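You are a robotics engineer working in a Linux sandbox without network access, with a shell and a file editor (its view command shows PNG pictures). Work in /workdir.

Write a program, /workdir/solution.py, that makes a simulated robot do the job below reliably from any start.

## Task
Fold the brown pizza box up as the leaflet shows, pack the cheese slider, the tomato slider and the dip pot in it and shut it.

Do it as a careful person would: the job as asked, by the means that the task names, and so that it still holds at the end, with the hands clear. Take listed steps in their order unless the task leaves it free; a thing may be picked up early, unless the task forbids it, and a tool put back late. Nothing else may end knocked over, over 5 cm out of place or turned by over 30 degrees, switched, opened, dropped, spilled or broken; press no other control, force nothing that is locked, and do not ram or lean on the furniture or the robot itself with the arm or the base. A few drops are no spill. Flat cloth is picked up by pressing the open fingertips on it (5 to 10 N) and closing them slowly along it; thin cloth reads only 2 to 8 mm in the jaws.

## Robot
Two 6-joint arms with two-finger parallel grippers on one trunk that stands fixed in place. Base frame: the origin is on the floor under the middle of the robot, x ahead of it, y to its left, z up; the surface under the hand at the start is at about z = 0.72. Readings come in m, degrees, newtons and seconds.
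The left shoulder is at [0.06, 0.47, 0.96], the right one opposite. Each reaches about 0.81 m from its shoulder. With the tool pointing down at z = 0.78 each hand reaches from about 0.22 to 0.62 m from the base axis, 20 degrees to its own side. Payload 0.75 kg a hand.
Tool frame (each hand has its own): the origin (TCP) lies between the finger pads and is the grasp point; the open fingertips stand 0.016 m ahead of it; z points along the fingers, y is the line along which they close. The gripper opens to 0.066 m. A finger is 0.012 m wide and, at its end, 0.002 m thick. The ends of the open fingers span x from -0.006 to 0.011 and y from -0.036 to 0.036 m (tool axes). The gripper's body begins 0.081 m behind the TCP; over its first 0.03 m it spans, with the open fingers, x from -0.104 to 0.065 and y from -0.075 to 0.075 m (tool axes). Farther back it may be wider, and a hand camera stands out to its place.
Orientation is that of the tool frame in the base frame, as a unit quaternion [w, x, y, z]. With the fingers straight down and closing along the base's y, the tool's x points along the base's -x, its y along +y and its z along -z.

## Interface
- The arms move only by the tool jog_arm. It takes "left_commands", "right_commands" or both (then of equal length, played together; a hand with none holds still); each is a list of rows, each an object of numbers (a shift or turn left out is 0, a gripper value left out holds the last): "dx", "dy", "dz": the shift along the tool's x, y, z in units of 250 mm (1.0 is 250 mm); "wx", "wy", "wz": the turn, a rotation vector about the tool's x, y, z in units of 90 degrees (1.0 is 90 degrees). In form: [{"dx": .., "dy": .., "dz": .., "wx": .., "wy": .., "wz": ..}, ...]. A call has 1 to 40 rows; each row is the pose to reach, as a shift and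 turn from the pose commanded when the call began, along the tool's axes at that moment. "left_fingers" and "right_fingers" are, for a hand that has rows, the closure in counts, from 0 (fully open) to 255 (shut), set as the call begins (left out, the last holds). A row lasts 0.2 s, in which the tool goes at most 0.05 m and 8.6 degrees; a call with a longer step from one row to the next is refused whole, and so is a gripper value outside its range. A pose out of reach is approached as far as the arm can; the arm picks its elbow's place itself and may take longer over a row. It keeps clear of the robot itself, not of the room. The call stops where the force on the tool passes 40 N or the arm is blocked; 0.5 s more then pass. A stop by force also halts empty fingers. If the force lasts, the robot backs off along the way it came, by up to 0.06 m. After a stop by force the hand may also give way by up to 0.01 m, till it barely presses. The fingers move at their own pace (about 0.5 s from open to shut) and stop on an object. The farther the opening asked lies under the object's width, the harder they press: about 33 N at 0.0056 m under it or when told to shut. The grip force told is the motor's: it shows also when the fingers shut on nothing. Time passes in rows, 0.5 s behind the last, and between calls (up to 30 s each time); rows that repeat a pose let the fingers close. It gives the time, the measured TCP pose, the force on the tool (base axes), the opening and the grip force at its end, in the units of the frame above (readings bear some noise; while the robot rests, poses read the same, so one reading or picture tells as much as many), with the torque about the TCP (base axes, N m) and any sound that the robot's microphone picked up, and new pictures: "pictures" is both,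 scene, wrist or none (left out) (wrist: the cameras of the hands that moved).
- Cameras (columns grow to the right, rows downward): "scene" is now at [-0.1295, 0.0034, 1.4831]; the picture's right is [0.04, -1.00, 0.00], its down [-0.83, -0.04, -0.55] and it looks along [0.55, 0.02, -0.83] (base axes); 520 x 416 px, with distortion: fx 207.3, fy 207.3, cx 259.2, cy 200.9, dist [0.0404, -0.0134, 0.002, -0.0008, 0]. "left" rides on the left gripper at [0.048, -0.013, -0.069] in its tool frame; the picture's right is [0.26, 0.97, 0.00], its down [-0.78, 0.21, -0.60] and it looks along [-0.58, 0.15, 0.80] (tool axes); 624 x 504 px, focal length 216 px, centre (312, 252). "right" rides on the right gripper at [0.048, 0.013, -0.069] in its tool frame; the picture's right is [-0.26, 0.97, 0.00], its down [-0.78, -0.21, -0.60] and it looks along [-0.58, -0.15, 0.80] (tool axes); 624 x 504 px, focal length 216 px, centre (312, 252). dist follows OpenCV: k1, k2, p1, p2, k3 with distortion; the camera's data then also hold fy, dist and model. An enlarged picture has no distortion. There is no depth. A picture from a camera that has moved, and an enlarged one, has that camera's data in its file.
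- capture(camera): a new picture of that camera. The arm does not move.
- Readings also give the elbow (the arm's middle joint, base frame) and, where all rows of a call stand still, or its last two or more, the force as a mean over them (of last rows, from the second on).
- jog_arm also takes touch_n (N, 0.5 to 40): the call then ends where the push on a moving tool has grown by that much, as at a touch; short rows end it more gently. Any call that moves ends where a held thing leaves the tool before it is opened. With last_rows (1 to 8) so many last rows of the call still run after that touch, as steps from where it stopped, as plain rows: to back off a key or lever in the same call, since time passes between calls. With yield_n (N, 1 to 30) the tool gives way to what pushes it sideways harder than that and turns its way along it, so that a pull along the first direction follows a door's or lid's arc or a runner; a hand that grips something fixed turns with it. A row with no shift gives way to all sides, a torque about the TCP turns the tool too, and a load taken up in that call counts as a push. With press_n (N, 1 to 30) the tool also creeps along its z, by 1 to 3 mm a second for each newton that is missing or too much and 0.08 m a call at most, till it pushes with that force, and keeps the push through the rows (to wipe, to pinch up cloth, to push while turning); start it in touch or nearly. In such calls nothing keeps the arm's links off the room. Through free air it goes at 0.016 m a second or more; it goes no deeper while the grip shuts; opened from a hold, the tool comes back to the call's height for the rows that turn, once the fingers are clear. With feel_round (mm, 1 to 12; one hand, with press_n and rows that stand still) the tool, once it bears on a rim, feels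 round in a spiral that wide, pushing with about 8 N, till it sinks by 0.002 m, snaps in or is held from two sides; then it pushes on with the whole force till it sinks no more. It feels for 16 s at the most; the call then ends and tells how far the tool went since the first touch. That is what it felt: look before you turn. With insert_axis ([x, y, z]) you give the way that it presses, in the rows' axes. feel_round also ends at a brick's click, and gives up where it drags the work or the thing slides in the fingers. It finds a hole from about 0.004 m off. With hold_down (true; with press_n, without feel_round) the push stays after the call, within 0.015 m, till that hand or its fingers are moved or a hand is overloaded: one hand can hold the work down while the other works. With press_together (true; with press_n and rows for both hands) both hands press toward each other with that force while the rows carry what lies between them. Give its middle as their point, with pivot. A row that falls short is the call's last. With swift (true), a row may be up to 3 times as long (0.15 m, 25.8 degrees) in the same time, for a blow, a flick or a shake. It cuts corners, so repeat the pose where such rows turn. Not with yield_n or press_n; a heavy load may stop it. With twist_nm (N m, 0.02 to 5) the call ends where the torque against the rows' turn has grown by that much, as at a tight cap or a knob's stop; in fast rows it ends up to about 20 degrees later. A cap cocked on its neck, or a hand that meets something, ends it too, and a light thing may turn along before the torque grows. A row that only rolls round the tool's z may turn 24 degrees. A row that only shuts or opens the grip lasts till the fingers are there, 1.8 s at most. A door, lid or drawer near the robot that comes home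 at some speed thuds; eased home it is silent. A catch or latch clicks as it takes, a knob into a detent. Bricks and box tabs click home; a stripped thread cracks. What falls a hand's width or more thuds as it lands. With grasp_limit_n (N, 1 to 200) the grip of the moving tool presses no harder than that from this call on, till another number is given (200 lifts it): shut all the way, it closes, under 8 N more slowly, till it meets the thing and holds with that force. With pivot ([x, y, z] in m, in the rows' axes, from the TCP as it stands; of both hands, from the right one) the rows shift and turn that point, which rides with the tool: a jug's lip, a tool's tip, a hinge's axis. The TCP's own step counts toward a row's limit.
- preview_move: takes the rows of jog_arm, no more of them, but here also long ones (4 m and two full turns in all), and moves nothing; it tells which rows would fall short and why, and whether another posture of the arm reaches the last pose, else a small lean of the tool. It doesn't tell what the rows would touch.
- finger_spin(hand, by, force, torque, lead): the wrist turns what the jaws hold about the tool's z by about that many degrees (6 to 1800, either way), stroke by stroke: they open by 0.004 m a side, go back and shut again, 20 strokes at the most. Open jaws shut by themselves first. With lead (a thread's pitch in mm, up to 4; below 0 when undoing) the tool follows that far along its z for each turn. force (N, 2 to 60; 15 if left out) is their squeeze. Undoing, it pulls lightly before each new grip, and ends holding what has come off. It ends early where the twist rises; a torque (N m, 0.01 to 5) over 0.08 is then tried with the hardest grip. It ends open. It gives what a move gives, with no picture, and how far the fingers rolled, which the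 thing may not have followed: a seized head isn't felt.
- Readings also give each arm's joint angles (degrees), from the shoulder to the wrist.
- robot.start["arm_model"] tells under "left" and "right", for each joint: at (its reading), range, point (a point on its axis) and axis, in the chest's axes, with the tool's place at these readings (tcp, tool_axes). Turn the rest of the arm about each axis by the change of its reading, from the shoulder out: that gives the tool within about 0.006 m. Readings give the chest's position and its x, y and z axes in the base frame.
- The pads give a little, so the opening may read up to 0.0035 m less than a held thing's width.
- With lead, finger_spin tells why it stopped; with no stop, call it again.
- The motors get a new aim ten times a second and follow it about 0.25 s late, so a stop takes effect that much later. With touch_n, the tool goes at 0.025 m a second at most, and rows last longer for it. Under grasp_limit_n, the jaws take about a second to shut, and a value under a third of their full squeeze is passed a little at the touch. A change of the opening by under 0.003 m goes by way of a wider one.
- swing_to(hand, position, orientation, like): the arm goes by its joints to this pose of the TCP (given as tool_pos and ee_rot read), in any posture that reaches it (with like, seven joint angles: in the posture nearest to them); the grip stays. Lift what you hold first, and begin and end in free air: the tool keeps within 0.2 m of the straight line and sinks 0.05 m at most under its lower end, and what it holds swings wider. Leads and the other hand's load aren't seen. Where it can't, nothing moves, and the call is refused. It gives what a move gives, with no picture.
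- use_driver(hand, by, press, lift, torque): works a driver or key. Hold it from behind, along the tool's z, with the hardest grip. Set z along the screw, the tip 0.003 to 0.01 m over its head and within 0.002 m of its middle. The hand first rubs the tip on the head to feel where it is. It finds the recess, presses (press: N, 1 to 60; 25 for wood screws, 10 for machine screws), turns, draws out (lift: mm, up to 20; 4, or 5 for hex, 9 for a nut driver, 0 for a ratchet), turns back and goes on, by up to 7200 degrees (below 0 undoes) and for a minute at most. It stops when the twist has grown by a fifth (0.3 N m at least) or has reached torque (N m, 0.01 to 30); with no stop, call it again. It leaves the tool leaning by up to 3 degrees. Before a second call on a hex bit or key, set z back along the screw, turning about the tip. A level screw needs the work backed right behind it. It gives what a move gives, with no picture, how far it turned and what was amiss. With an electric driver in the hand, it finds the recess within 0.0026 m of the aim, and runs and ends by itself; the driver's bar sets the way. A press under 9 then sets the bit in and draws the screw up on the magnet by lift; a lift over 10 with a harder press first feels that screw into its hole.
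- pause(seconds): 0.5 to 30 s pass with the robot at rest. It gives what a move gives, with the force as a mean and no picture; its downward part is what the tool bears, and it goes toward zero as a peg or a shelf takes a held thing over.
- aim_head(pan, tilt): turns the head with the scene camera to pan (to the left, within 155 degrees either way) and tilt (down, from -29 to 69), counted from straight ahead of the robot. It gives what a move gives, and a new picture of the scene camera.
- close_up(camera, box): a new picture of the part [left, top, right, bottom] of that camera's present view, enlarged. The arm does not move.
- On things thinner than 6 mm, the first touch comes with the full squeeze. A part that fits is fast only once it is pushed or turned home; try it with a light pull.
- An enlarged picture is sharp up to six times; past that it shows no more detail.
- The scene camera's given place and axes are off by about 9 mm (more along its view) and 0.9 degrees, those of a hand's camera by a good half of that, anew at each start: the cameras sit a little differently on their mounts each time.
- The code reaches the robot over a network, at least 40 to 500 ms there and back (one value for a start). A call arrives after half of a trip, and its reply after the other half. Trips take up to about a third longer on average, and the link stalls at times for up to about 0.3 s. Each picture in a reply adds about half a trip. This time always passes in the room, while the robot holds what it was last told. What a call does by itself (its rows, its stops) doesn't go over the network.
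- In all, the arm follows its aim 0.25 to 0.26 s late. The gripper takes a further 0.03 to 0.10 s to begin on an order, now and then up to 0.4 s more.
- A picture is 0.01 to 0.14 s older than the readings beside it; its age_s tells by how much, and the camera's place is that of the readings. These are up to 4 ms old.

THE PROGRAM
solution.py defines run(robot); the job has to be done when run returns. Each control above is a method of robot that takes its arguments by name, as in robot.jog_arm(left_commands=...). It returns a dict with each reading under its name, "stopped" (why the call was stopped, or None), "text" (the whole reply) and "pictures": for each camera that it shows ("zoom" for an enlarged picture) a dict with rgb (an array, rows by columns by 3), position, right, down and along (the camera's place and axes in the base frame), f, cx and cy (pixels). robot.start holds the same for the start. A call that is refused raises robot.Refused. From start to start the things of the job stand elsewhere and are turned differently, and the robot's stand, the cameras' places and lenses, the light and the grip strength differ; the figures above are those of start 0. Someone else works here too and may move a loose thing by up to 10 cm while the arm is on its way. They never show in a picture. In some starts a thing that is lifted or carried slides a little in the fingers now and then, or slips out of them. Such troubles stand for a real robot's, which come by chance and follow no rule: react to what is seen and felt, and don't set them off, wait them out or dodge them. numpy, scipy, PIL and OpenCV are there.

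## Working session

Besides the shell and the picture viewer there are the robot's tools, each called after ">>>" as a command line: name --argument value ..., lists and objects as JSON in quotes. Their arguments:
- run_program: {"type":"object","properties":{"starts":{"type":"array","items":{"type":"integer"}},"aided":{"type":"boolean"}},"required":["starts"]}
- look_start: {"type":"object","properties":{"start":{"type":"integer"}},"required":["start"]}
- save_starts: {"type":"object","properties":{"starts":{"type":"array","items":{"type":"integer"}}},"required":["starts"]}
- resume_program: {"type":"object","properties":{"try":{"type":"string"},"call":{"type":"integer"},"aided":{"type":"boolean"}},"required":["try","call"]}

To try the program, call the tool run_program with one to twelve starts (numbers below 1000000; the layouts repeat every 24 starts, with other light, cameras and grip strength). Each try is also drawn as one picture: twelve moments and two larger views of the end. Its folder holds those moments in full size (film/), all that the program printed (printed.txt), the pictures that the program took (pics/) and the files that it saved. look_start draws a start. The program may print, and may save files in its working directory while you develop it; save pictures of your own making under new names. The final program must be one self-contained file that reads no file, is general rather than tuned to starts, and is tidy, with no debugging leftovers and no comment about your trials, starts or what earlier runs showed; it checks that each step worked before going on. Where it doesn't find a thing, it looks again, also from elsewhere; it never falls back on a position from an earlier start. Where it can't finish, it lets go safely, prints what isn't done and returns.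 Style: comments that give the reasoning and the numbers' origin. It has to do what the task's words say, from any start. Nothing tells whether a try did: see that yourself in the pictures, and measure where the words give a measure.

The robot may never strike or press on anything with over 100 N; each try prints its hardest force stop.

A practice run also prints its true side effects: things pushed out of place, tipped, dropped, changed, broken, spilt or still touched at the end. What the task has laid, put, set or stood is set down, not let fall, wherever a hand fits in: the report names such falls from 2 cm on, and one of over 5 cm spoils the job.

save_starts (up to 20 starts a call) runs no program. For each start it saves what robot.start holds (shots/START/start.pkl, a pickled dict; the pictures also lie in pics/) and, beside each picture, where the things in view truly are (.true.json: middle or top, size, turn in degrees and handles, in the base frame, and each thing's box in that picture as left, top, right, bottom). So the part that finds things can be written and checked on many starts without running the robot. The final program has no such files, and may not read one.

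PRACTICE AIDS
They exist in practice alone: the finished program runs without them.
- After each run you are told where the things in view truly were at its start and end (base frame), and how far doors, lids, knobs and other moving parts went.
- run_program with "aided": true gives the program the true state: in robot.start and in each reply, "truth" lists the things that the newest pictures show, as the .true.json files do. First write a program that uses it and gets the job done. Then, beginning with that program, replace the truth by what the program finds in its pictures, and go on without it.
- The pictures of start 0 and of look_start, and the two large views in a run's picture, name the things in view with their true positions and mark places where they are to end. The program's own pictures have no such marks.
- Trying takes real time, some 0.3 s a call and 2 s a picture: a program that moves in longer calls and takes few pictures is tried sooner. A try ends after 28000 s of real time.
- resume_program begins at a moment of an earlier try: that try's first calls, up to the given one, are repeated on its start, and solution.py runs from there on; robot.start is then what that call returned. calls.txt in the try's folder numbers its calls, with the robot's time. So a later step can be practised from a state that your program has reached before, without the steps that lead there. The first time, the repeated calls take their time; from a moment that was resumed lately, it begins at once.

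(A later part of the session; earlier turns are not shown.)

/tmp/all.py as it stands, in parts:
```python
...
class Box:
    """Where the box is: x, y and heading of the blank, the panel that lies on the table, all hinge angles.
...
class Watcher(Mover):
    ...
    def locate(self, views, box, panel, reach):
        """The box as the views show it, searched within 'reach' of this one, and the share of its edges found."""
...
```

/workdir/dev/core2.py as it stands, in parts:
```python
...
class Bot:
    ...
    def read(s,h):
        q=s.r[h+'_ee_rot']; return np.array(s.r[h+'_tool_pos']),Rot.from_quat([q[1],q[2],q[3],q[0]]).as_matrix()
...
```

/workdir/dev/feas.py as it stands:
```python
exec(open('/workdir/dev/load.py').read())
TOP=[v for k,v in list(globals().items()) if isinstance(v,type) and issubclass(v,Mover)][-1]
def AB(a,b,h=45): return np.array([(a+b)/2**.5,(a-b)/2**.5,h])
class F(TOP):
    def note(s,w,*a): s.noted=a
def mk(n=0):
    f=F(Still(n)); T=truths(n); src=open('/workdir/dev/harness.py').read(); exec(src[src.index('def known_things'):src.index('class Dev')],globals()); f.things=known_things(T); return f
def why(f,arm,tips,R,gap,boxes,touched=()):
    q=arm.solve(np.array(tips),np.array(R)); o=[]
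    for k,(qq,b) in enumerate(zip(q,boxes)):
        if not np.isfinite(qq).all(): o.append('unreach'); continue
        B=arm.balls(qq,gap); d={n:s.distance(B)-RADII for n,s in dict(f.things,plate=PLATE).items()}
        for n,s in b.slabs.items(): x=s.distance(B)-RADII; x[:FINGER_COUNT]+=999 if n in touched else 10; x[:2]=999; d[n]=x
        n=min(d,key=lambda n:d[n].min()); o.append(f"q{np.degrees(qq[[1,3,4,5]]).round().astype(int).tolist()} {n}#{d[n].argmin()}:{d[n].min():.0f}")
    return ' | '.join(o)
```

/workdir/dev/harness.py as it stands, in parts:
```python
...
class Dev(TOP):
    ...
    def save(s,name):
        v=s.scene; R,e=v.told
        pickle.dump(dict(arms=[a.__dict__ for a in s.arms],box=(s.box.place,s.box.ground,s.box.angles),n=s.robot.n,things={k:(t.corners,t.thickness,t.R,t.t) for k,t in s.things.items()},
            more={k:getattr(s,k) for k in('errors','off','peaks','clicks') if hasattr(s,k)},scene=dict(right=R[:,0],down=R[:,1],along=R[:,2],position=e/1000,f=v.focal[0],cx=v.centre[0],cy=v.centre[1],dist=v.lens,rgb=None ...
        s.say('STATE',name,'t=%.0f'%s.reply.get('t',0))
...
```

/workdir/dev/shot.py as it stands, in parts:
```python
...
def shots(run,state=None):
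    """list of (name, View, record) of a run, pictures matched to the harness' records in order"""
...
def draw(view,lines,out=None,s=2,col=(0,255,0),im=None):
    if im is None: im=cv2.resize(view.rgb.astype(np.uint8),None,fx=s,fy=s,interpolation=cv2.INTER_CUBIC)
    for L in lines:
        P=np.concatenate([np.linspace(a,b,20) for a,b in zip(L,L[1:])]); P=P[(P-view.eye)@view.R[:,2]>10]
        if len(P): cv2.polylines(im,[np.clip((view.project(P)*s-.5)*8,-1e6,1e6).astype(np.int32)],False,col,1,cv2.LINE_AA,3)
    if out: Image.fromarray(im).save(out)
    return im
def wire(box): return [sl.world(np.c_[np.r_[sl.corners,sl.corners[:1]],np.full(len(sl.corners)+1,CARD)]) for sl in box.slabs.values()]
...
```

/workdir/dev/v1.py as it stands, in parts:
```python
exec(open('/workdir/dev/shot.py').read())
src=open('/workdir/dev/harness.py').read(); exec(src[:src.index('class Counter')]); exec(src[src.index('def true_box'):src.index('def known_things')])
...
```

```bash
cd /workdir; cat src/g_pack.py src/z_run.py dev/harness.py dev/t1.py dev/mk.py
```

```text
# ---------------------------------------------------------------- packing and shutting

# The items' shapes as circles (radius, height), measured in pictures, and the colours that show them:
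# a slider has far more red than blue, the pot's lid far more red than green.
Item = namedtuple('Item', 'radius height circles colour')
SLIDER = Item(27.5, 42.0, ((25, 2), (27, 10), (27.5, 27), (22, 36), (10, 41)), (0, 2, 0.85))
POT = Item(26.0, 28.0, ((26, 28),), (0, 1, 0.6))
ITEMS = {'cheese slider': SLIDER, 'tomato slider': SLIDER, 'dip pot': POT}
FLOOR = TABLE + 3.5     # the tray's and the box's alike
GENTLE_GRIP = 4.0       # buns dent from 7 N on
LOOSE_GAP = 62.0        # lets an item go without shoving its neighbours
GRIP_HEIGHT = 27.0      # of the TCP over an item's underside
CARRY_HEIGHT = 69.0     # of an item's underside: just over the walls
# Places in the box (u, v) that keep an item a centimetre from where the flap and the wings come down.
SLOTS = [(u, v) for u in (-42, -22, -2, 18, 38) for v in (-50, -25, 0, 25, 50)]


def item_slab(name, foot):
    radius, height = ITEMS[name].radius - 3, ITEMS[name].height
    return Slab([(radius * cos(a), radius * sin(a)) for a in range(0, 360, 30)], height, t=np.array(foot, float))


def silhouette(item, foot, eye, step):
    """Points on an item's outline, seen from the eye, and outward steps there."""
    around = np.c_[cos(np.arange(0, 360, 10)), sin(np.arange(0, 360, 10))]
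    cloud = np.concatenate([np.c_[around * radius, np.full(36, FLOOR + height)] for radius, height in item.circles])
    outward = around @ frame(foot - eye, np.array([0.0, 1, 0]))[:, :2].T
    return cloud[(cloud @ outward.T).argmax(0)], outward * step


def find_item(views, item, foot, reach, taken=()):
    """Where such an item stands, within reach of 'foot' and not at a place taken; None if none shows."""
    images = [view.stronger(*item.colour) for view in views]
    for reach, step in ((reach, 7), (9, 1.5), (2, 0.5)):
        places = grid([*foot[:2], 0], reach, step)
        for other in taken:
            places = places[norm(places[:, :2] - other[:2]) > (48 if step > 2 else 0)]
        place, contrast = best_match([(view, image, *silhouette(item, foot, view.eye, step + 1.5))
                                      for view, image in zip(views, images)], places)
        foot = np.r_[place[:2], FLOOR]
        NOTES.append(round(contrast, 2))
        if step > 2 and contrast < 0.3:
            return None
    return foot


NOTES = []


class Packer(Folder):
    def survey(self):
        """Find the three items, wherever they are. Of the two sliders, the tomato one shows more red."""
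        middle = np.array([520.0, 0.0, FLOOR])
        for tries in range(3):
            views = [self.zoom_view(middle, 430)] + [self.hand_view(arm) for arm in self.arms if tries]
            feet = []
            for item in (POT, SLIDER, SLIDER):
                foot = find_item(views, item, middle, 400, feet)
                feet += [] if foot is None else [foot]
            if len(feet) == 3:
                break
            self.look_around()
        else:
            raise GiveUp('the sliders and the dip pot are not all to be seen')
        red, body = views[0].stronger(*POT.colour), grid([0, 0, 18], 27, 1.5)
        feet[1:] = sorted(feet[1:], key=lambda foot: sample(red, views[0].project(foot + body)).mean())
        self.note('survey', feet, [sample(red, views[0].project(foot + body)).mean() for foot in feet])
        for name, foot in zip(('dip pot', 'cheese slider', 'tomato slider'), feet):
            self.things[name] = item_slab(name, foot)
        if not any(map(self.packed, ITEMS)):
            self.things['tray'] = find_tray(views[0], np.mean(feet, axis=0))

    def spot(self, arm, name):
        """From close above, the hand's own camera tells best where its fingers will meet the item."""
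        foot = find_item([self.hand_view(arm)], ITEMS[name], self.things[name].t, 14)
        self.note('spot', name, foot)
        if foot is None:
            raise Miss(f'the {name} is not where it was')
        return foot

    def packed(self, name):
        u, v, _ = self.box.axes() @ (self.things[name].t - self.box.at(0, 0))
        return abs(u + 2) < 60 and abs(v) < 68

    def grips(self, foot, gap, *gone):
        """Either hand's poses at an item that stands at 'foot', worst first; 'index' tells how the item is held."""
        lean, veer, flip = (a.ravel() for a in np.meshgrid(np.arange(0, 50, 3.5), np.arange(-90, 91, 10), (90, 270)))
        things, plans = self.things, []
        self.things = {name: slab for name, slab in things.items() if name not in (*gone, 'tray')}
        for arm in self.arms:
            R = rot(2, np.radians(veer)) @ tilted(unit((arm.shoulder - foot) * [1, 1, 0]), lean, 0 * lean, flip)
            tips = np.array([foot, [*foot[:2], TABLE + CARRY_HEIGHT]]) + UP * GRIP_HEIGHT + (R @ TIP)[:, None]
            plans += [plan._replace(index=(arm, lean[plan.index], flip[plan.index])) for plan in self.rate(
                arm, R, tips, gap, [self.box], ['base'], lean / 6 + abs(veer) / 20, len(R))][::-1]
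        self.things = things
        return plans

    def plan_packing(self, name):
        """The poses at the item and at its slot, chosen so that those still to come find room for the fingers too.

        The hand leans alike in both, so the item stays level.
        """
        names = [name] + [other for other in ITEMS if other != name and not self.packed(other)]
        feet = np.array([self.box.at(*slot) for slot in SLOTS] + [self.things[n].t for n in ITEMS if n not in names])
        picks = [{plan.index: plan for plan in self.grips(self.things[other].t, FULL_GAP, *names[:k + 1])}
                 for k, other in enumerate(names)]
        places, scores, crowding = {}, {}, {}
        for slot, foot in enumerate(feet[:len(SLOTS)]):
            plans = self.grips(foot, LOOSE_GAP, *ITEMS)
            if plans:
                places[slot] = plans
                scores[slot] = [np.array([min(plan.score, pick[plan.index].score) if plan.index in pick and
                                          abs(plan.q - pick[plan.index].q).max() < 2.2 else -np.inf for plan in plans])
                                for pick in picks]
                balls = np.array([plan.balls[0] for plan in plans])[:, None] - feet[:, None]
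                clear = np.maximum(norm(balls[..., :2]) - 27.5, balls[..., 2] - 42) - RADII
                crowding[slot] = 3 * np.maximum(6 - clear.min(-1), 0)
        best, taken = (-np.inf,), list(range(len(SLOTS), len(feet)))
        for slots in itertools.permutations(places, len(names)):
            apart = min(norm(a - b) for a, b in itertools.combinations(feet[[*slots, *taken]], 2))
            if apart > 59:
                values = [scores[slot][k] - crowding[slot][:, [*slots[:k], *taken]].sum(1) for k, slot in enumerate(slots)]
                worth = min(map(np.max, values)) + np.mean([value.max() for value in values]) + 2 * min(apart, 68)
                if worth > best[0]:
                    best = worth, places[slots[0]][values[0].argmax()]
        if len(best) == 1:
            raise Miss(f'no hand can take the {name} to a free place in the box')
        self.note('worth', round(best[0]))
        return picks[0][best[1].index], best[1]

    def pack_item(self, name):
        pick, place = self.plan_packing(name)
        arm, (grasp, lifted, placed, over) = pick.arm, [Way(tip, plan.R) for plan in (pick, place) for tip in plan.tips]
        self.note('carry', name, arm.name, round(pick.score), round(place.score), 'lean', np.degrees(np.arccos(-grasp.R[2, 2])), 'slot', self.local(placed.tip - placed.R @ TIP))
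        self.make_room(arm, np.r_[pick.q, place.q])
        self.hover(arm, *lifted[:2], FULL_GAP)
        shift = self.spot(arm, name) - self.things[name].t
        grasp, lifted = (way._replace(tip=way.tip + shift) for way in (grasp, lifted))
        self.approach(arm, grasp, ITEMS[name].height - 2)
        self.show(arm, 'grasp')
        arm.holding = True
        self.move(arm, gap=0, rest=8, grasp_limit_n=GENTLE_GRIP)
        self.show(arm, 'shut')
        self.check_held(arm, name)
        try:
            self.move(arm, lifted._replace(step=15), over._replace(step=20))
            self.check_held(arm, name)
            self.check_place()
            self.approach(arm, placed._replace(tip=placed.tip - UP), 12)
            self.show(arm, 'placed')
        except Miss:
            if self.opening(arm) > ITEMS[name].radius:      # still held: put it back rather than let it fall
                tip, R = arm.pose()
                self.move(arm, Way(np.r_[tip[:2], lifted.tip[2]], R), lifted._replace(step=20), grasp)
            raise
        self.things[name] = item_slab(name, placed.tip - placed.R @ TIP - UP * GRIP_HEIGHT)
        self.release(arm, LOOSE_GAP)
        self.move(arm, over._replace(step=15))

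    def approach(self, arm, way, height):
        """Come straight down to a way, taking out what the arm is off at some height above it."""
        above = way._replace(tip=way.tip + UP * height)
        self.move(arm, above._replace(tip=above.tip + UP * 6, step=15), rest=1)
        self.settle(arm)
        self.move(arm, above, way._replace(step=6), rest=1)

    def check_held(self, arm, name):
        if self.opening(arm) < ITEMS[name].radius:
            raise Miss(f'the {name} is not in the fingers')

    def pack(self):
        """Each time all three are looked for anew: one may have been moved, or have slipped out on the way."""
        for _ in range(8):
            self.survey()
            if self.bring(self.best_place(PACKING_PLACE, [self.box], 12), 35):
                self.survey()
            names = [name for name in ITEMS if not self.packed(name)]
            if not names:
                return
            self.attempt(f'pack the {names[0]}', lambda: self.pack_item(names[0]))
            self.save(names[0].split()[0])
        raise GiveUp(f'could not pack the {names[0]}')

    def lid_stroke(self, back, side, flip, along):
        """Box, way and opening for each step that swings the lid over and leads its flap in behind the front wall.

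        The rear finger pushes the lid up and slides toward its end, which pulls the back wall upright before the
        wings reach the ears. Then it slides back, and the front finger comes down on the flap and bends it in.
        """
        out, steps = self.box.axes()[0], []
        wall, lid, flap = (self.box.angles[name] for name in ('back wall', 'lid', 'flap'))
        # Back wall, lid and flap, how far the rear finger is from the lid's end, the lean, the opening and the push.
        keys = [(wall + (90 - wall) * f, lid + (38 - lid) * f, flap, np.interp(f, [0, 0.6, 1], [18, 36, 15]),
                 -back * (1 - f), 66, 0) for f in np.linspace(0, 1, 13)]
        keys += [(90, 45, flap, 14, 0, 66, 0), (90, 53, flap, 16, 0, 66, 0), (90, 59, flap, 32, 0, 66, 0),
                 (90, 64, flap, 48, 2, 66, 1), (90, 66, 85, 53, 7, 62, 3), (90, 67, 100, 55, 11, 57, 5),
                 (90, 68, 110, 55, 13, 52, 6), (90, 73, 108, 55, 12, 53, 6), (90, 78, 105, 55, 10, 54, 6)]
        for wall, lid, flap, depth, lean, gap, push in keys:
            box, R = self.box.folded({'back wall': wall, 'lid': lid, 'flap': flap}), tilted(out, lean + 0 * side, side, flip)
            crease = box.crease('lid')
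            tip = under_edge(crease.point(lid, PANELS['lid'].reach, -along), crease.radial(lid), -out, depth, R, gap)
            steps.append((box, Way(tip, R, crease.normal(lid) * min(lid / 30, 1.4) - out * push), gap))
        return steps

    def shut_lid(self):
        n, out, options = 150, self.box.axes()[0], []
        back, side, flip = self.rng.uniform(-15, 25, n), self.rng.uniform(-25, 25, n), self.rng.choice([0, 180], n)
        for along in (-30, 0):
            steps = self.lid_stroke(back, side, flip, along)
            boxes, ways, _ = zip(*[steps[k] for k in np.linspace(0, len(steps) - 1, 8).astype(int)])
            tips, R = stacked(ways)
            plans = self.rate(self.right, R, tips, FULL_GAP, boxes, ('lid', 'flap', *STRIP), abs(side) / 4 + abs(back) / 8)
            options.append(([plan._replace(index=(plan.index, along)) for plan in plans],
                            self.ridge_plans(self.left, 90, (80, 86), [self.box, steps[-1][0]])))
        work, hold = self.team(options)
        arm, (i, along) = work.arm, work.index
        steps = self.lid_stroke(back[i], side[i], flip[i], along)
        self.press(hold, 16)
        first = steps[0][1]
        self.hover(arm, first.tip - out * 8 - first.R[:, 2] * 30, first.R, FULL_GAP)
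        self.move(arm, first._replace(tip=first.tip - out * 8))
        names = ('back wall', 'lid', 'flap', 'wing+', 'wing-')
        self.trace(arm, names, [way for _, way, gap in steps[:15]])
        for _, way, gap in steps[15:]:
            self.trace(arm, names, [way], gap=gap)
        self.box = self.box.folded({'back wall': 90, 'lid': 78, 'flap': 90})
        self.trace(arm, names, [way._replace(force=-UP)], gap=FULL_GAP)
        holder = hold.arm
        self.move(holder, Way(hold.tips[0], hold.R), Way(hold.tips[0] + UP * 20 + out * 25, hold.R))
        R = tilted(out, 0.0, side[i], flip[i])
        self.trace(arm, names, [Way(self.box.at(60, along, height), R, -UP * push, 5)
                                for height, push in ((74, 3), (66, 5), (59, 8), (58, 10))])
        self.take(self.robot.pause(seconds=20))
        self.box = self.box.folded({'lid': 90})
        self.trace(arm, names, [Way(self.box.at(60, along, height), R) for height in (62, 75, 110)])

    def shut(self):
        self.insist('shut the lid', lambda: self.box.angles['lid'] > 84, self.shut_lid, 'lid', 3,
                    self.best_place(PACKING_PLACE, [self.box], 12), 45)


def run(robot):
    worker = Packer(robot)
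    steps = [('find the box', worker.find_bearings), ('find what goes into it', worker.survey),
             ('fold the sides up', worker.fold_sides), ('fold the ears in', worker.fold_ears),
             ('fold the front wall up and over', worker.fold_front), ('click the tabs home', worker.click_tabs),
             ('fold the back wall up', worker.fold_back),
             ('fold the wings and the flap in', worker.fold_lid), ('put the box on its base', worker.stand),
             ('pack the sliders and the dip pot', worker.pack), ('shut the lid', worker.shut)]
    try:
        while steps:
            steps[0][1]()
            steps.pop(0)
        print('The box is folded, packed and shut.')
    except (GiveUp, Miss) as trouble:
        print(f'Stopped: {trouble}. Not done: {"; ".join(what for what, _ in steps)}.')
    finally:
        worker.stand_clear()
import pickle, time
np.set_printoptions(precision=1, suppress=True, linewidth=200)
TRUE={'left side':'side-','right side':'side+','left front ear':'front ear-','right front ear':'front ear+','left back ear':'back ear-','right back ear':'back ear+','left lid wing':'wing-','right lid wing':'wing+','lid flap':'flap'}
SHORT=lambda k:''.join(w[0] for w in k.split()).upper()+k[-1]*(k[-1] in'+-')
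I=lambda v:'['+' '.join('%.0f'%x for x in v)+']'
CAP=1950
class Counter:
    def __init__(s,robot,n=0): s._r=robot; s.start=robot.start; s.Refused=robot.Refused; s.n=n; s.known={}; s.fresh={}
    def __getattr__(s,k):
        f=getattr(s._r,k)
        def g(**a):
            r=f(**a); s.n+=1; s.learn(r); return r
        return g
    def learn(s,r):
        s.last=r.get('truth')
        for t in r.get('truth') or []:
            k=t['name'].replace('brown pizza box','').strip() or 'base'; k=TRUE.get(k,k); s.known[k]=s.fresh[k]=t
def true_box(fresh,box):
    ang={k:t['now'] for k,t in fresh.items() if 'now' in t and k in PANELS}; b=box.folded(ang); P=[];Q=[]
    for k,t in fresh.items():
        if k=='base': P.append(b.at(0,0,1.5,'base')); Q.append(t['centre'])
        elif k in PANELS and k in('side+','side-','front wall','back wall','lid','flap'): P.append(b.crease(k).middle); Q.append(t['pivot'])
    if len(P)<3: return b,None
    P=np.array(P);Q=np.array(Q)*1000+[0,0,.5]; p=P[:,:2]-P[:,:2].mean(0); q=Q[:,:2]-Q[:,:2].mean(0)
    a=np.arctan2(np.sum(p[:,0]*q[:,1]-p[:,1]*q[:,0]),np.sum(p*q)); R=rot(2,a)[:2,:2]
    return b.moved(np.r_[Q[:,:2].mean(0)+R@(b.place[:2]-P[:,:2].mean(0)),b.place[2]+np.degrees(a)]),abs(Q[:,2]-P[:,2]).max()
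def known_things(T):
    o={}
    for k in('cheese slider','tomato slider','dip pot'):
        if k in T: c=np.array(T[k]['centre'])*1000; o[k]=item_slab(k,np.r_[c[:2],c[2]-T[k]['size'][2]*500])
    if 'order tray' in T: t=T['order tray']; o['tray']=Slab(rectangle(-50,50,-135,135),9,rot(2,np.radians(t['yaw'])),np.r_[np.array(t['centre'][:2])*1000,TABLE])
    if 'pizza box leaflet' in T: c=np.array(T['pizza box leaflet']['centre'])*1000; yaw=T['pizza box leaflet']['yaw']
    else: c=np.array([420,-500,853.]); yaw=-135
    R=rot(2,np.radians(yaw))@rot(0,np.radians(54)); o['leaflet']=Slab(rectangle(-210,210,-200,164),60,R,c-R[:,2]*60)
    return o
class Dev(TOP):
    def __init__(s,robot,state=None):
        s.log=open('log.txt','w'); s.rec=[]; s.shots=[]; s.off=np.zeros(3); s.fine=s.both=s.rescue=False; s.told={}
        c=Counter(robot); c.learn(robot.start)
        if state: c.start=state['stub']
        super().__init__(c)
        if state:
            for arm,d in zip(s.arms,state['arms']): arm.__dict__.update(d)
            s.box=Box(*state['box']); s.robot.n=state['n']; s.things={k:item_slab(k,np.r_[v[3][:2],max(v[3][2],723)]) if k in ITEMS else Slab(*v) for k,v in state['things'].items()}
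            s.__dict__.update({{'shift':'off'}.get(k,k):v for k,v in state['more'].items()}); s.scene=View(state['scene'],None,None); s.scene.R,s.scene.eye=s.camera(s.scene,s.errors)
    def say(s,*a): print(s.robot.n,*a,file=s.log,flush=True)
    def save(s,name):
        v=s.scene; R,e=v.told
        pickle.dump(dict(arms=[a.__dict__ for a in s.arms],box=(s.box.place,s.box.ground,s.box.angles),n=s.robot.n,things={k:(t.corners,t.thickness,t.R,t.t) for k,t in s.things.items()},
            more={k:getattr(s,k) for k in('errors','off','peaks','clicks') if hasattr(s,k)},scene=dict(right=R[:,0],down=R[:,1],along=R[:,2],position=e/1000,f=v.focal[0],cx=v.centre[0],cy=v.centre[1],dist=v.lens,rgb=None)),open(f'state_{name}.pkl','wb'))
        s.say('STATE',name,'t=%.0f'%s.reply.get('t',0))
    def take(s,r):
        for l in r['text'].split('\n'):
            if getattr(s,'reply',None) is not None and l and not l.startswith(('t:','left_','right_','chest','head pan','left joints allow','right joints allow','stops so far','picture','scene','left:','right:','truth','zoom')): s.say('|',l[:220])
        if r.get('t',0)>CAP: raise RuntimeError('cap')
        return super().take(r)
    def play(s,paths,gaps=None,**k):
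        try: super().play(paths,gaps,**k)
        finally:
            for a in paths: s.rec.append((s.robot.n,a.name,a.q,a.measured(),a.sliding,a.force,np.array(s.reply[a.name+'_wrist_force']),a.sent,a.offsets))
            pickle.dump(s.rec,open('rec.pkl','wb'))
    def view(s,picture,arm=None):
        v=super().view(picture,arm)
        s.shots.append(dict(n=s.robot.n,arm=arm and arm.name,pic={k:x for k,x in picture.items() if k!='rgb'},read=[a.read for a in s.arms],gaps=[a.gap for a in s.arms],errors=s.errors,box=s.box and (s.box.place,s.box.ground,s.box.angles),truth=s.robot.last))
        pickle.dump(s.shots,open('shots.pkl','wb')); return v
    def note(s,what,*a):
        if what=='team':
            sc,w,h=a
            if w is None: s.say('team none'); return
            d=lambda p:f"{p.arm.name[0]} {p.score:.0f} at {I(s.local(p.tips[0])[:2])} z {I(100*(s.box.axes()@p.R.reshape(-1,3,3)[-1][:,2])[:2])}"
            s.say(f'team {sc:.0f} apart {arm_to_arm(w.balls[:,None],h.balls).min():.0f}:',d(w),'|',d(h))
        elif what=='look': s.judge(*a)
        elif what=='check':
            if norm(a[0])>9: s.say('   check',a[0])
        elif what=='survey': s.red=a[1]
        elif what=='spot': s.say('   spot',a[0],s.item_error(*a),NOTES[:]); NOTES.clear()
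        else: s.say(what,*a)
    def local(s,p): return s.box.axes()@(p-s.box.at(0,0,0))
    def show(s,arm,tag=''):
        p=arm.pose(arm.measured())[0]; A=s.box.axes()
        s.say(' ',tag,arm.name[0],'tip',I(s.local(p)),'err',I(A@(p-arm.pose()[0])),'ff',I(A@arm.force),'F',I(A@s.reply[arm.name+'_wrist_force']),'gap %.1f'%s.opening(arm),'grip',s.reply[arm.name+'_grip_force'])
    def tell(s,tag=''):
        b,dz=true_box(s.robot.fresh,s.box)
        s.say('   T',tag,b.place+s.off,'' if dz is None or dz<2.5 else f'dz {dz:.0f}',' '.join(f"{SHORT(k)}={t['now']:.0f}" for k,t in sorted(s.robot.fresh.items()) if abs(t.get('now',0))>0.5))
        return b
    def peek(s,tag='',cam='scene'):
        s.robot.fresh={}; s.robot.capture(camera=cam); return s.tell(tag)
    def trace(s,arm,name,ways,**k):
        if not s.fine: s.move(arm,*ways,rest=1,**k); s.show(arm,name); return
        for i in range(0,len(ways),s.fine):
            s.robot.fresh={}; s.move(arm,*ways[i:i+s.fine],pictures='both' if s.both else 'scene',**k); k={}; F=s.robot.fresh
            names=('front wall','wall top','inner wall','side+','side-') if name=='front wall' else (name,) if isinstance(name,str) else name
            s.show(arm,' '.join('%s=%.0f'%(SHORT(n),F[n]['now']) for n in names if n in F))
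    def look_around(s,panel=None):
        s.robot.fresh={}; return super().look_around(panel)
    def look(s,panel=None,before=None):
        try: super().look(panel,before)
        except GiveUp:
            if not s.rescue: raise
            s.say('BAD gave up')
        if s.rescue and s.bad: s.box=s.bad
    def judge(s,box,shares):
        F=s.robot.fresh; s.bad=None; al=lambda b:' '.join(f"{SHORT(k)}={a:.0f}" for k,a in b.angles.items() if abs(a)>3 and k!='inner wall')
        if not F: s.say('   L',np.round(shares,2).tolist(),box.place,box.ground[0],al(box)); return
        T,dz=true_box(F,box)
        if dz and dz>8:
            T2,dz2=true_box(F,Box(box.place,'lid' if box.ground=='base' else 'base',box.angles))
            if dz2<dz: T,dz=T2,dz2
        d=box.place-T.place-s.off; top=lambda b:b.angles['wall top']+b.angles['inner wall']
        e={SHORT(k):box.angles[k]-T.angles[k] for k in PANELS if k not in('wall top','inner wall') and k in F}; e['top']=(top(box)-top(T))/2
        if norm(d*[1,1,3])>9 or max(map(abs,e.values()))>9 or (T.ground!=box.ground and T.angles['back wall']>5): s.bad=T.moved(T.place+s.off)
        s.say('   L'+' BAD'*bool(s.bad),np.round(shares,2).tolist(),I(T.place+s.off),T.ground[0]+(f' dz {dz:.0f}' if dz and dz>3 else ''),' '.join(f"{SHORT(k)}={t['now']:.0f}" for k,t in sorted(F.items()) if abs(t.get('now',0))>2 and abs(t['now']-s.told.get(k,0))>2),'| err',d,' '.join(f'{k}{v:+.0f}' for k,v in e.items() if abs(v)>2.5))
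        s.told.update({k:t['now'] for k,t in F.items() if 'now' in t and abs(t['now']-s.told.get(k,0))>2})
    def item_error(s,name,foot):
        t=s.robot.known.get(name); return I(foot[:2]-np.array(t['centre'][:2])*1000-s.off[:2]) if t and foot is not None else foot
    def survey(s):
        NOTES.clear(); super().survey(); t=s.robot.known.get('order tray'); r=s.things['tray']
        s.say('   survey',[s.item_error(k,s.things[k].t) for k in ITEMS],[I(s.local(s.things[k].t)[:2]) for k in ITEMS if s.packed(k)],NOTES[::3],'red',np.round(s.red,2).tolist(),'tray',t and (I(r.t[:2]-np.array(t['centre'][:2])*1000-s.off[:2]),round((np.degrees(np.arctan2(r.R[1,0],r.R[0,0]))-t['yaw']+90)%180-90))); NOTES.clear()
    def begin(s):
        s.find_bearings(); b,_=true_box(s.robot.known,s.box); s.off=(s.box.place-b.place)*bool(s.robot.known)
        L=s.things['leaflet']; t=s.robot.known.get('pizza box leaflet')
        s.say('cal',I(s.box.place),'off truth',s.off,'leaflet',t and I(L.world([0,0,60])-np.array(t['centre'])*1000),'offsets',I(np.degrees(s.left.offsets)),I(np.degrees(s.right.offsets)))
        s.survey(); s.save('cal')
_init=View.__init__
def _vi(s,p,arm,balls): _init(s,p if p['rgb'] is not None else dict(p,rgb=np.zeros((416,520,3),np.uint8)),arm,balls)
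View.__init__=_vi
def AB(a,b,h=45): return np.array([(a+b)/2**.5,(a-b)/2**.5,h])
def run(robot):
    global STATE
    if not robot.start.get('t'): STATE=None
    if STATE:
        q=np.radians([np.delete(robot.start[n+'_joint angles'],2)*Arm(n).signs for n in('left','right')])
        STATE=min(STATE,key=lambda st:abs(np.array([a['read'] for a in st['arms']])-q).sum())
    d=Dev(robot,STATE)
    try: test(d)
    except Exception as e:
        import traceback; d.say(traceback.format_exc()[-900:])
    d.say('END t=%.0f cpu %.0f'%(d.reply.get('t',0),time.process_time()))
def test(d):
    d.rescue=True
    if not STATE: d.begin()
    else: d.look()
    A=lambda k:d.box.angles[k]
    if A('front wall')<80:
        if A('back ear+')<30: d.fold_sides(); d.save('sides')
        if A('front wall')<8: d.fold_ears(); d.save('ears')
        d.fold_front(); d.save('front')
    if A('wing+')<80 or d.box.ground=='lid':
        d.click_tabs(); d.save('tabs'); d.fold_back(); d.save('up')
        d.fold_lid(); d.stand(); d.save('down')
    d.pack(); d.shut(); d.stand_clear()
import sys,glob,pickle,base64,re
# mk.py test.py [state.pkl ...]
s=''.join(open(f).read() for f in sorted(glob.glob('/workdir/src/[a-y]_*.py')))
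top=re.findall(r'^class (\w+)\((?:Watcher|Folder|Packer|Closer|Mover|Tracker|Finder)\)',s,re.M)[-1]
s+=f'TOP={top}\n'+open('/workdir/dev/harness.py').read()+open(sys.argv[1]).read()
if len(sys.argv)>2:
    stub=pickle.load(open('/workdir/shots/1/start.pkl','rb')); stub.pop('arm_model'); stub['text']=''
    for p in stub['pictures'].values(): p['rgb']=None
    S=[dict(pickle.load(open(f,'rb')),stub=stub) for f in sys.argv[2:]]
    s+="\nimport base64\nSTATE=pickle.loads(base64.b64decode('%s'))\n"%base64.b64encode(pickle.dumps(S)).decode(); print('resume call',[st['n'] for st in S])
else: s+='\nSTATE=None\n'
open('/workdir/solution.py','w').write(s)
```

```bash
cd /workdir; cat dev/shot.py dev/load.py dev/crash.py; grep -h "L BAD\|BAD gave" runs/052_*/log.txt | cut -c1-220 | head -50; grep -c " L" runs/052_*/log.txt
```

```text
exec(open('/workdir/dev/feas.py').read())
def shots(run,state=None):
    """list of (name, View, record) of a run, pictures matched to the harness' records in order"""
    run=(glob.glob(f'/workdir/runs/{run}') or glob.glob(f'/workdir/runs/{run}*'))[0]; S=pickle.load(open(run+'/shots.pkl','rb')); files=sorted(glob.glob(run+'/pics/*.png'),key=lambda f:int(f.split('/')[-1].split('_')[0]))
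    meta=[(f,json.load(open(f[:-4]+'.json'))) for f in files if os.path.exists(f[:-4]+'.json')]; w=F(Still(1)); out=[]; k=0
    st=sorted(glob.glob(run+'/state_*.pkl')) or [state]
    if st[0]:
        for a,d in zip(w.arms,pickle.load(open(st[0],'rb'))['arms']): a.mount=d['mount']
    for r in S:
        j=next((j for j in range(k,len(meta)) if np.allclose(meta[j][1]['position'],r['pic']['position'],atol=3e-4) and abs(meta[j][1]['f']-r['pic']['f'])<0.6 and np.allclose(meta[j][1]['along'],r['pic']['along'],atol=2e-3) and abs(meta[j][1]['cx']-r['pic']['cx'])<1),None)
        if j is None: continue
        k=j+1; w.errors=r['errors']
        for a,q,g in zip(w.arms,r['read'],r['gaps']): a.read,a.gap,a.offsets=q,g,w.arm_errors(a,w.errors)[:6]
        out.append((meta[j][0].split('/')[-1][:-4],w.view(dict(r['pic'],rgb=np.array(Image.open(meta[j][0]).convert('RGB'))),{'left':w.left,'right':w.right}.get(r['arm'])),r))
    return w,out
def draw(view,lines,out=None,s=2,col=(0,255,0),im=None):
    if im is None: im=cv2.resize(view.rgb.astype(np.uint8),None,fx=s,fy=s,interpolation=cv2.INTER_CUBIC)
    for L in lines:
        P=np.concatenate([np.linspace(a,b,20) for a,b in zip(L,L[1:])]); P=P[(P-view.eye)@view.R[:,2]>10]
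        if len(P): cv2.polylines(im,[np.clip((view.project(P)*s-.5)*8,-1e6,1e6).astype(np.int32)],False,col,1,cv2.LINE_AA,3)
    if out: Image.fromarray(im).save(out)
    return im
def wire(box): return [sl.world(np.c_[np.r_[sl.corners,sl.corners[:1]],np.full(len(sl.corners)+1,CARD)]) for sl in box.slabs.values()]
import os
import glob,pickle,json,sys,time
_src=''.join(open(f).read() for f in sorted(glob.glob('/workdir/src/[a-y]_*.py')))
open('/tmp/all.py','w').write(_src); exec(compile(_src,'/tmp/all.py','exec'))
np.set_printoptions(precision=1,suppress=True,linewidth=170)
from PIL import Image
class Still:
    def __init__(s,n): s.start=pickle.load(open(f'/workdir/shots/{n}/start.pkl','rb'))
def truths(n):
    T={}
    for f in glob.glob(f'/workdir/shots/{n}/pics/*.true.json'):
        for t in json.load(open(f))['things']: T.setdefault(t['name'],t)
    if 'order tray' not in T:
        d=np.array(T['tomato slider']['centre'])-T['dip pot']['centre']; T['order tray']=dict(centre=T['cheese slider']['centre'],yaw=np.degrees(np.arctan2(d[1],d[0]))-90)
    return T
# runs solution.py against an ideal kinematic robot, to catch crashes before a remote run
import sys,os,pickle,copy
src=open('/workdir/solution.py').read(); G={}; exec(compile(src,'/workdir/solution.py','exec'),G); globals().update(G)
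os.makedirs('/tmp/dry',exist_ok=True); os.chdir('/tmp/dry')
class Ideal:
    Refused=RuntimeError
    def __init__(s):
        s.start=pickle.load(open('/workdir/shots/%s/start.pkl'%(sys.argv[1] if len(sys.argv)>1 else 1),'rb')); s.start['t']=float(bool(STATE)); s.r=dict(s.start,text='',truth=[]); s.arms={h:Arm(h) for h in('left','right')}; s.pose={}
        for k,h in enumerate(s.arms):
            w,x,y,z=s.r[h+'_ee_rot']; s.put(h,*(STATE[0]['arms'][k]['sent'] if STATE else (np.array(s.r[h+'_tool_pos'])*1000,Rotation.from_quat([x,y,z,w]).as_matrix())))
    def put(s,h,p,R):
        s.pose[h]=p,R; a=s.arms[h]; q=a.solve(p+R@TIP,R)
        if not np.isfinite(q).all(): print('command out of reach',h); return
        s.r[h+'_tool_pos']=list(p/1000); s.r[h+'_ee_rot']=list(np.roll(Rotation.from_matrix(R).as_quat(),1)); s.r[h+'_joint angles']=list(np.insert(np.degrees(q*a.signs),2,0))
    def jog_arm(s,**k):
        for h in s.arms:
            if h+'_commands' in k:
                c=k[h+'_commands'][-1]; p,R=s.pose[h]; s.put(h,p+R@[c['dx'],c['dy'],c['dz']]*250,R@turn(np.array([c['wx'],c['wy'],c['wz']])*np.pi/2))
            if h+'_fingers' in k: s.r[h+'_finger_gap']=np.interp(k[h+'_fingers'],[0,80,160,255],[.066,.045,.024,.002])
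        s.r['t']+=0.9+0.2*max(len(k.get(h+'_commands',[])) for h in s.arms); return dict(s.r)
    def pause(s,seconds): s.r['t']+=seconds; return dict(s.r)
    def aim_head(s,**k): return dict(s.r)
    def capture(s,camera): return dict(s.r)
    def close_up(s,camera,box): return dict(s.r,pictures={'zoom':s.start['pictures']['scene']})
import json,glob
def truths(n):
    T={}
    for f in glob.glob(f'/workdir/shots/{n}/pics/*.true.json'):
        for t in json.load(open(f))['things']: T.setdefault(t['name'],t)
    return T
D=G['Dev']; n0=int(sys.argv[1]) if len(sys.argv)>1 else 1
D.locate=lambda s,views,box,panel,reach:(box.folded({n:a+12*(n[:4]=='wing' and 70<a<86) for n,a in box.angles.items()}),0.9)
fit0=D.fit; D.fit=lambda s,views,box,*a,**k:(box,s.errors,0.9)
G['find_leaflet']=lambda *a:known_things(truths(n0))['leaflet']; G['slide_box']=lambda v,b,*a:b
def survey(s):
    if 'dip pot' not in s.things: s.things.update(known_things(truths(n0)))
D.survey=survey; D.spot=lambda s,arm,name:s.things[name].t
tabs=D.push_tabs
def push_tabs(s): tabs(s); s.clicks+=2
D.push_tabs=push_tabs
G['Dev'].check_edge=G['Dev'].check_held=lambda *a:None
G['run'](Ideal()); L=open('log.txt').read().split('\n'); print('\n'.join(l[:200] for l in L[-int(os.environ.get('N',12)):]))
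306    L BAD [0.68, 0.1, 0.21, 0.03] [502 -26 46] l BE+=90 BE-=90 BW=35 FE-=87 FW=53 IW=61 S-=87 WT=53 | err [-4.2  0.8 -0.2] FW+34 W+-3 FE-+3 top+28
350    L BAD [0.84] [497 -13 45] l BW=33 | err [-5.5  0.9 -0.1] F-3 W++3 W-+10
471    L BAD [0.72] [502 -10 44] l dz 42  | err [-7.7 -1.4  0.5] BW-8 F+11 W+-4 W--6
485    L BAD [0.68] [500 -12 44] l dz 40  | err [-5.8  0.  -0. ] F+16 W--4
499    L BAD [0.67] [503 -9 44] l dz 41  | err [-8.4 -1.7  0.1] BW-10 F+12 W--4
522    L BAD [0.41, 0.41, 0.56] [504 -10 44] l dz 43 F=73 | err [-6.  -0.6  0.6] FW+3 BW-6 L-3 F+20
537    L BAD [0.5, 0.51, 0.51] [504 -10 44] l dz 43  | err [-10.7  -2.8   1.1] BW-7 F-9 BE++4 BE-+3 W--4
542    L BAD [0.34, 0.34, 0.43] [504 -9 44] l dz 25  | err [-11.   -2.4   0.4] BW-6 BE++3 BE-+3 W-+3
547    L BAD [0.49, 0.4, 0.24] [504 -10 44] l dz 43  | err [-10.   -1.3   0.4] BW-6 F-11
561    L BAD [0.25, 0.25] [504 -9 44] l dz 30  | err [-22.9   2.9   8.8] W--4
580    L BAD [0.62, 0.62] [504 -10 44] l dz 43  | err [-7.4 -1.9  0.2] BW-9 W--3
622    L BAD [0.63] [507 -13 43] l dz 44 W+=84 | err [-8.1 -2.5  0.2] BW-9 W+-10 W--3
653    L BAD [0.64] [507 -12 43] l dz 30  | err [-8.6 -2.7  0.3] BW-10 W--8
662    L BAD [0.51, 0.52] [507 -12 43] l dz 26  | err [-12.   -3.3   1.6] FW-3 BW-8 BE-+3 W--5
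667    L BAD [0.48, 0.5] [506 -13 43] l dz 44  | err [-9.5 -0.9  3.1] L-4 F-4 W+-4 W--5
687    L BAD [0.62] [507 -12 43] l dz 30  | err [-8.1 -2.6  0.4] BW-10 W--3
701    L BAD [0.68] [507 -12 43] l dz 46  | err [-6.1 -1.6  0.7] BW-6 L-4 W+-14 W--5
731    L BAD [0.59, 0.59, 0.6] [507 -12 43] l dz 32  | err [-7.8 -2.   0.1] BW-10 W-+5
751    L BAD [0.69] [507 -12 43] l dz 46  | err [-7.9 -2.6  0.3] BW-9 F-5
766    L BAD [0.44, 0.45, 0.45] [507 -12 43] l dz 46  | err [-13.1  -1.9   3.4] FW-3 BW-4 L-3 F-4 W++8 BE-+4 W--6
776 BAD gave up
816    L BAD [0.64] [507 -14 43] l dz 42  | err [-7.2 -1.7  0.1] BW-9 F+4 W+-6
846    L BAD [0.65] [507 -14 43] l dz 27  | err [-7.5 -1.6  0.4] BW-10 W--3
863    L BAD [0.42, 0.42, 0.53] [506 -14 43] l dz 43 S+=88 W+=94 | err [-7.5 -1.7  2.3] BW-3 L-5 F+3 S+-3 W+-25
868    L BAD [0.58, 0.58, 0.58] [506 -14 43] l dz 43  | err [-9.3 -1.5  1.7] BW-6 F-4 W+-18 W--4
879    L BAD [0.28, 0.32, 0.26, 0.29] [486 -29 40] l dz 56 FW=42 | err [ -0.9 -10.6  -7. ] FW+9 BW-7 BE--3 top-8
884    L BAD [0.29, 0.28, 0.3, 0.26] [486 -29 40] l dz 56  | err [-16.8   4.5   6.9] FW+14 S+-3 W++4 BE-+3 W--5 top-7
889    L BAD [0.25, 0.33, 0.34, 0.3] [475 -38 39] b dz 50  | err [-8.7 11.8  7.2] FW+15 L-3 W++6 BE-+3 top-8
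889 BAD gave up
897    L BAD [0.32, 0.32] [496 -23 45] l dz 42 FE-=92 IW=65 L=-2 WT=56 | err [-14.  -15.4  -3.3] FW+3 F+3 FE+-3 FE--6 W--4 top-6
902    L BAD [0.21, 0.3] [495 -24 45] l dz 42  | err [-13.7 -18.1  -3.9] FE--5 BE-+4 top-10
907    L BAD [0.2, 0.2] [498 -22 45] l dz 29  | err [-27.2 -28.6  -2.5] FW+4 FE+-3 S--6 FE--5 top-5
907 BAD gave up
84    L BAD [0.6, 0.6] [303 -196 49] b  | err [ 1.1 -1.5 -0.1] S-+79
167    L BAD [0.78] [370 -233 41] b BE+=-13 FE+=-13 S+=87 | err [ 1.7 -1.2 -0.1] BE++10
346    L BAD [0.64] [315 -175 48] b FW=90 IW=109 S+=90 S-=90 WT=70 | err [-1.6 -0.3  0.3] L+3 top-44
356    L BAD [0.79] [315 -175 48] b  | err [ 0.1 -1.9 -0.1] top-19
367    L BAD [0.71] [315 -175 48] b  | err [ 0.1 -2.8  0.1] BE-+3 W-+3 top-19
383    L BAD [0.65, 0.07, 0.24, 0.03] [533 -15 42] l dz 27 BE+=90 BE-=90 BW=46 FE+=88 FE-=87 FW=53 IW=61 S+=88 S-=86 WT=54 | err [-9.8 -9.   0. ] FW+36 BW-11 W-+5 top+13
420    L BAD [0.82] [524 -25 42] l W-=4 | err [-2.7 -0.9 -0.4] W-+14
435    L BAD [0.77] [524 -25 42] l  | err [-2.3 -1.2 -0.4] W-+11
794    L BAD [0.23, 0.23, 0.35, 0.28] [495 -80 49] l dz 21 FE+=90 FE-=93 FW=53 | err [-8.9  0.1  3.3] BE++3 FE--6 W--6
799    L BAD [0.23, 0.2, 0.44, 0.28] [489 -88 49] b dz 47  | err [-5.8  5.5  3.7] W+-3 FE--6 W--7
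804    L BAD [0.21, 0.22, 0.18, 0.24] [486 -90 49] b dz 55  | err [-11.4 -21.4  -3.2] W+-3 FE--6
804 BAD gave up
822    L BAD [0.39, 0.39] [482 -126 53] b dz 19  | err [ 5.9 -0.1 -2.3] L+3 BE++3 S--4 top-6
822 BAD gave up
931    L BAD [0.87] [379 -112 69] b BW=88 F=82 FE+=85 FE-=85 FW=39 L=90 S-=89 | err [0.1 0.4 0. ] F+21 FE++3 FE-+5
355    L BAD [0.73, 0.1, 0.21, 0.01] [505 -31 42] l dz 5 BE+=90 BE-=90 BW=36 FE+=88 FE-=88 FW=53 IW=63 S-=87 WT=53 | err [-2.5 -3.3 -0.2] FW+35 W+-4 FE-+3 W-+6 top+27
370    L BAD [0.68, 0.13, 0.26, 0.03] [500 -22 44] l BE+=90 BE-=90 BW=36 FE-=88 FW=53 IW=62 S-=87 WT=52 | err [-1.4  0.4 -0.1] FW+34 W-+8 top+32
runs/052_start48/log.txt:68
runs/052_start49/log.txt:83
runs/052_start50/log.txt:64
runs/052_start51/log.txt:32
runs/052_start52/log.txt:73
runs/052_start54/log.txt:32
runs/052_start55/log.txt:12
runs/052_start56/log.txt:43
runs/052_start60/log.txt:29
runs/052_start62/log.txt:67
runs/052_start65/log.txt:75
runs/052_start69/log.txt:31
```

```bash
cd /workdir; cat dev/feas.py; cat > /tmp/lk.py <<'E'
exec(open('/workdir/dev/shot.py').read())
run=sys.argv[1]; n=int(sys.argv[2]); panel=sys.argv[3].replace('_',' ')
w,S=shots(run)
g=[s for s in S if n-2<=s[2]['n']<=n]
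views=[s[1] for s in g]; box=Box(*g[-1][2]['box'])
print([s[0] for s in g], {k:round(v) for k,v in box.angles.items() if v})
t=time.time(); b,share=w.locate(views,box,panel,30); print(share,b.place,{k:round(v) for k,v in b.angles.items() if abs(v)>3},time.time()-t)
ims=[cv2.resize(draw(v,wire(b),s=2),(800,640),interpolation=cv2.INTER_AREA) for v in views]
Image.fromarray(np.concatenate(ims,1)).save('/workdir/v/lk.png')
E
OMP_NUM_THREADS=1 python3 /tmp/lk.py 052_start49 84 side-; sed -n 1,30p runs/052_start49/log.txt | cut -c1-200
```

```text
exec(open('/workdir/dev/load.py').read())
TOP=[v for k,v in list(globals().items()) if isinstance(v,type) and issubclass(v,Mover)][-1]
def AB(a,b,h=45): return np.array([(a+b)/2**.5,(a-b)/2**.5,h])
class F(TOP):
    def note(s,w,*a): s.noted=a
def mk(n=0):
    f=F(Still(n)); T=truths(n); src=open('/workdir/dev/harness.py').read(); exec(src[src.index('def known_things'):src.index('class Dev')],globals()); f.things=known_things(T); return f
def why(f,arm,tips,R,gap,boxes,touched=()):
    q=arm.solve(np.array(tips),np.array(R)); o=[]
    for k,(qq,b) in enumerate(zip(q,boxes)):
        if not np.isfinite(qq).all(): o.append('unreach'); continue
        B=arm.balls(qq,gap); d={n:s.distance(B)-RADII for n,s in dict(f.things,plate=PLATE).items()}
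        for n,s in b.slabs.items(): x=s.distance(B)-RADII; x[:FINGER_COUNT]+=999 if n in touched else 10; x[:2]=999; d[n]=x
        n=min(d,key=lambda n:d[n].min()); o.append(f"q{np.degrees(qq[[1,3,4,5]]).round().astype(int).tolist()} {n}#{d[n].argmin()}:{d[n].min():.0f}")
    return ' | '.join(o)
['105_zoom', '106_left', '107_right'] {'front wall': 0, 'wall top': 1, 'inner wall': 1, 'back wall': 1, 'lid': 1, 'flap': 0, 'side+': -1, 'front ear+': 0, 'side-': 0, 'front ear-': 0, 'back ear-': 0, 'wing-': 2}
0.5995762711864406 [ 304.6 -197.3   48.5] {'side-': 79} 1.10567307472229
39 calibration 0.7893048128342246
39 cal [289 -213 59] off truth [0.5 6.2 0.4] leaflet [8 4 -0] offsets [-1 0 0 3 1 1] [-1 0 -0 4 -0 2]
40    survey ['[-2 -3]', '[-3 -2]', '[-2 -12]'] [] [np.float64(0.59), np.float64(0.92), np.float64(0.8)] red [0.25, 0.0, 0.0] tray ('[-6 -5]', 0)
40 STATE cal t=68
40 team 89 apart 134: l 29 at [175 75] z [-5 -33] | r 30 at [-70 -130] z [5 5]
56    L [0.92] [304 -196 49] b  | err [ 1.5 -0.9 -0.1] 
56 team 71 apart 36: r 14 at [70 -141] z [-24 29] | l 27 at [90 59] z [-30 -35]
64   lift r tip [83 -77 31] err [8 47 -4] ff [-0 9 -4] F [6 -2 -3] gap 40.0 grip 0.0
64 miss fold the side- the edge slipped off the finger
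70    L [0.79] [302 -195 49] b  | err [-0.4 -0.   0.2] 
70 team 71 apart 30: r 14 at [70 -140] z [-25 27] | l 27 at [70 59] z [-52 -32]
78   lift r tip [83 -75 30] err [8 49 -4] ff [0 9 -4] F [6 -1 -3] gap 40.0 grip 0.0
78 miss fold the side- the edge slipped off the finger
84    L BAD [0.6, 0.6] [303 -196 49] b  | err [ 1.1 -1.5 -0.1] S-+79
84 team 73 apart 40: r 15 at [70 -140] z [-24 26] | l 28 at [90 44] z [-22 -44]
92   lift r tip [75 -121 32] err [0 3 -2] ff [0 9 -4] F [4 -15 -1] gap 41.9 grip 6.3
93   lift r tip [75 -120 34] err [0 4 -3] ff [0 9 -4] F [3 -15 0] gap 41.7 grip 5.0
98   side- r tip [70 -120 23] err [-0 4 -3] ff [0 5 -1] F [5 -10 -2] gap 41.2 grip 3.4
99   side- r tip [70 -46 40] err [0 -2 4] ff [-0 3 -5] F [-1 -6 14] gap 39.8 grip 0.1
107    L [0.87] [302 -195 48] b BE-=-8 FE-=-7 S-=86 | err [ 1.9 -1.6  0.1] S-+3
107 hold 28 right
112   pinch r tip [-52 -96 32] err [1 1 -0] ff [0 0 0] F [-0 1 1] gap 2.2 grip 14.5
120    L [0.76] [363 -230 42] b  | err [-0.1  0.3 -0. ] W-+3
120 team 77 apart 30: l 18 at [35 141] z [-32 -28] | r 30 at [55 -44] z [14 -1]
128   lift l tip [46 130 20] err [6 6 -15] ff [-0 -9 -4] F [-1 9 -4] gap 41.2 grip 3.3
129   lift l tip [68 117 44] err [29 -7 -6] ff [-0 -9 -4] F [1 -1 -3] gap 40.0 grip 0.0
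129 miss fold the side+ the edge slipped off the finger
135    L [0.79] [363 -227 41] b S+=6 | err [-0.3  0.1 -0.1] S++3 BE++4
135 team 79 apart 35: l 20 at [35 141] z [-25 -36] | r 29 at [15 -44] z [4 10]
143   side+ l tip [34 129 17] err [-1 7 -11] ff [0 -5 -1] F [-0 10 -2] gap 41.3 grip 3.7
```

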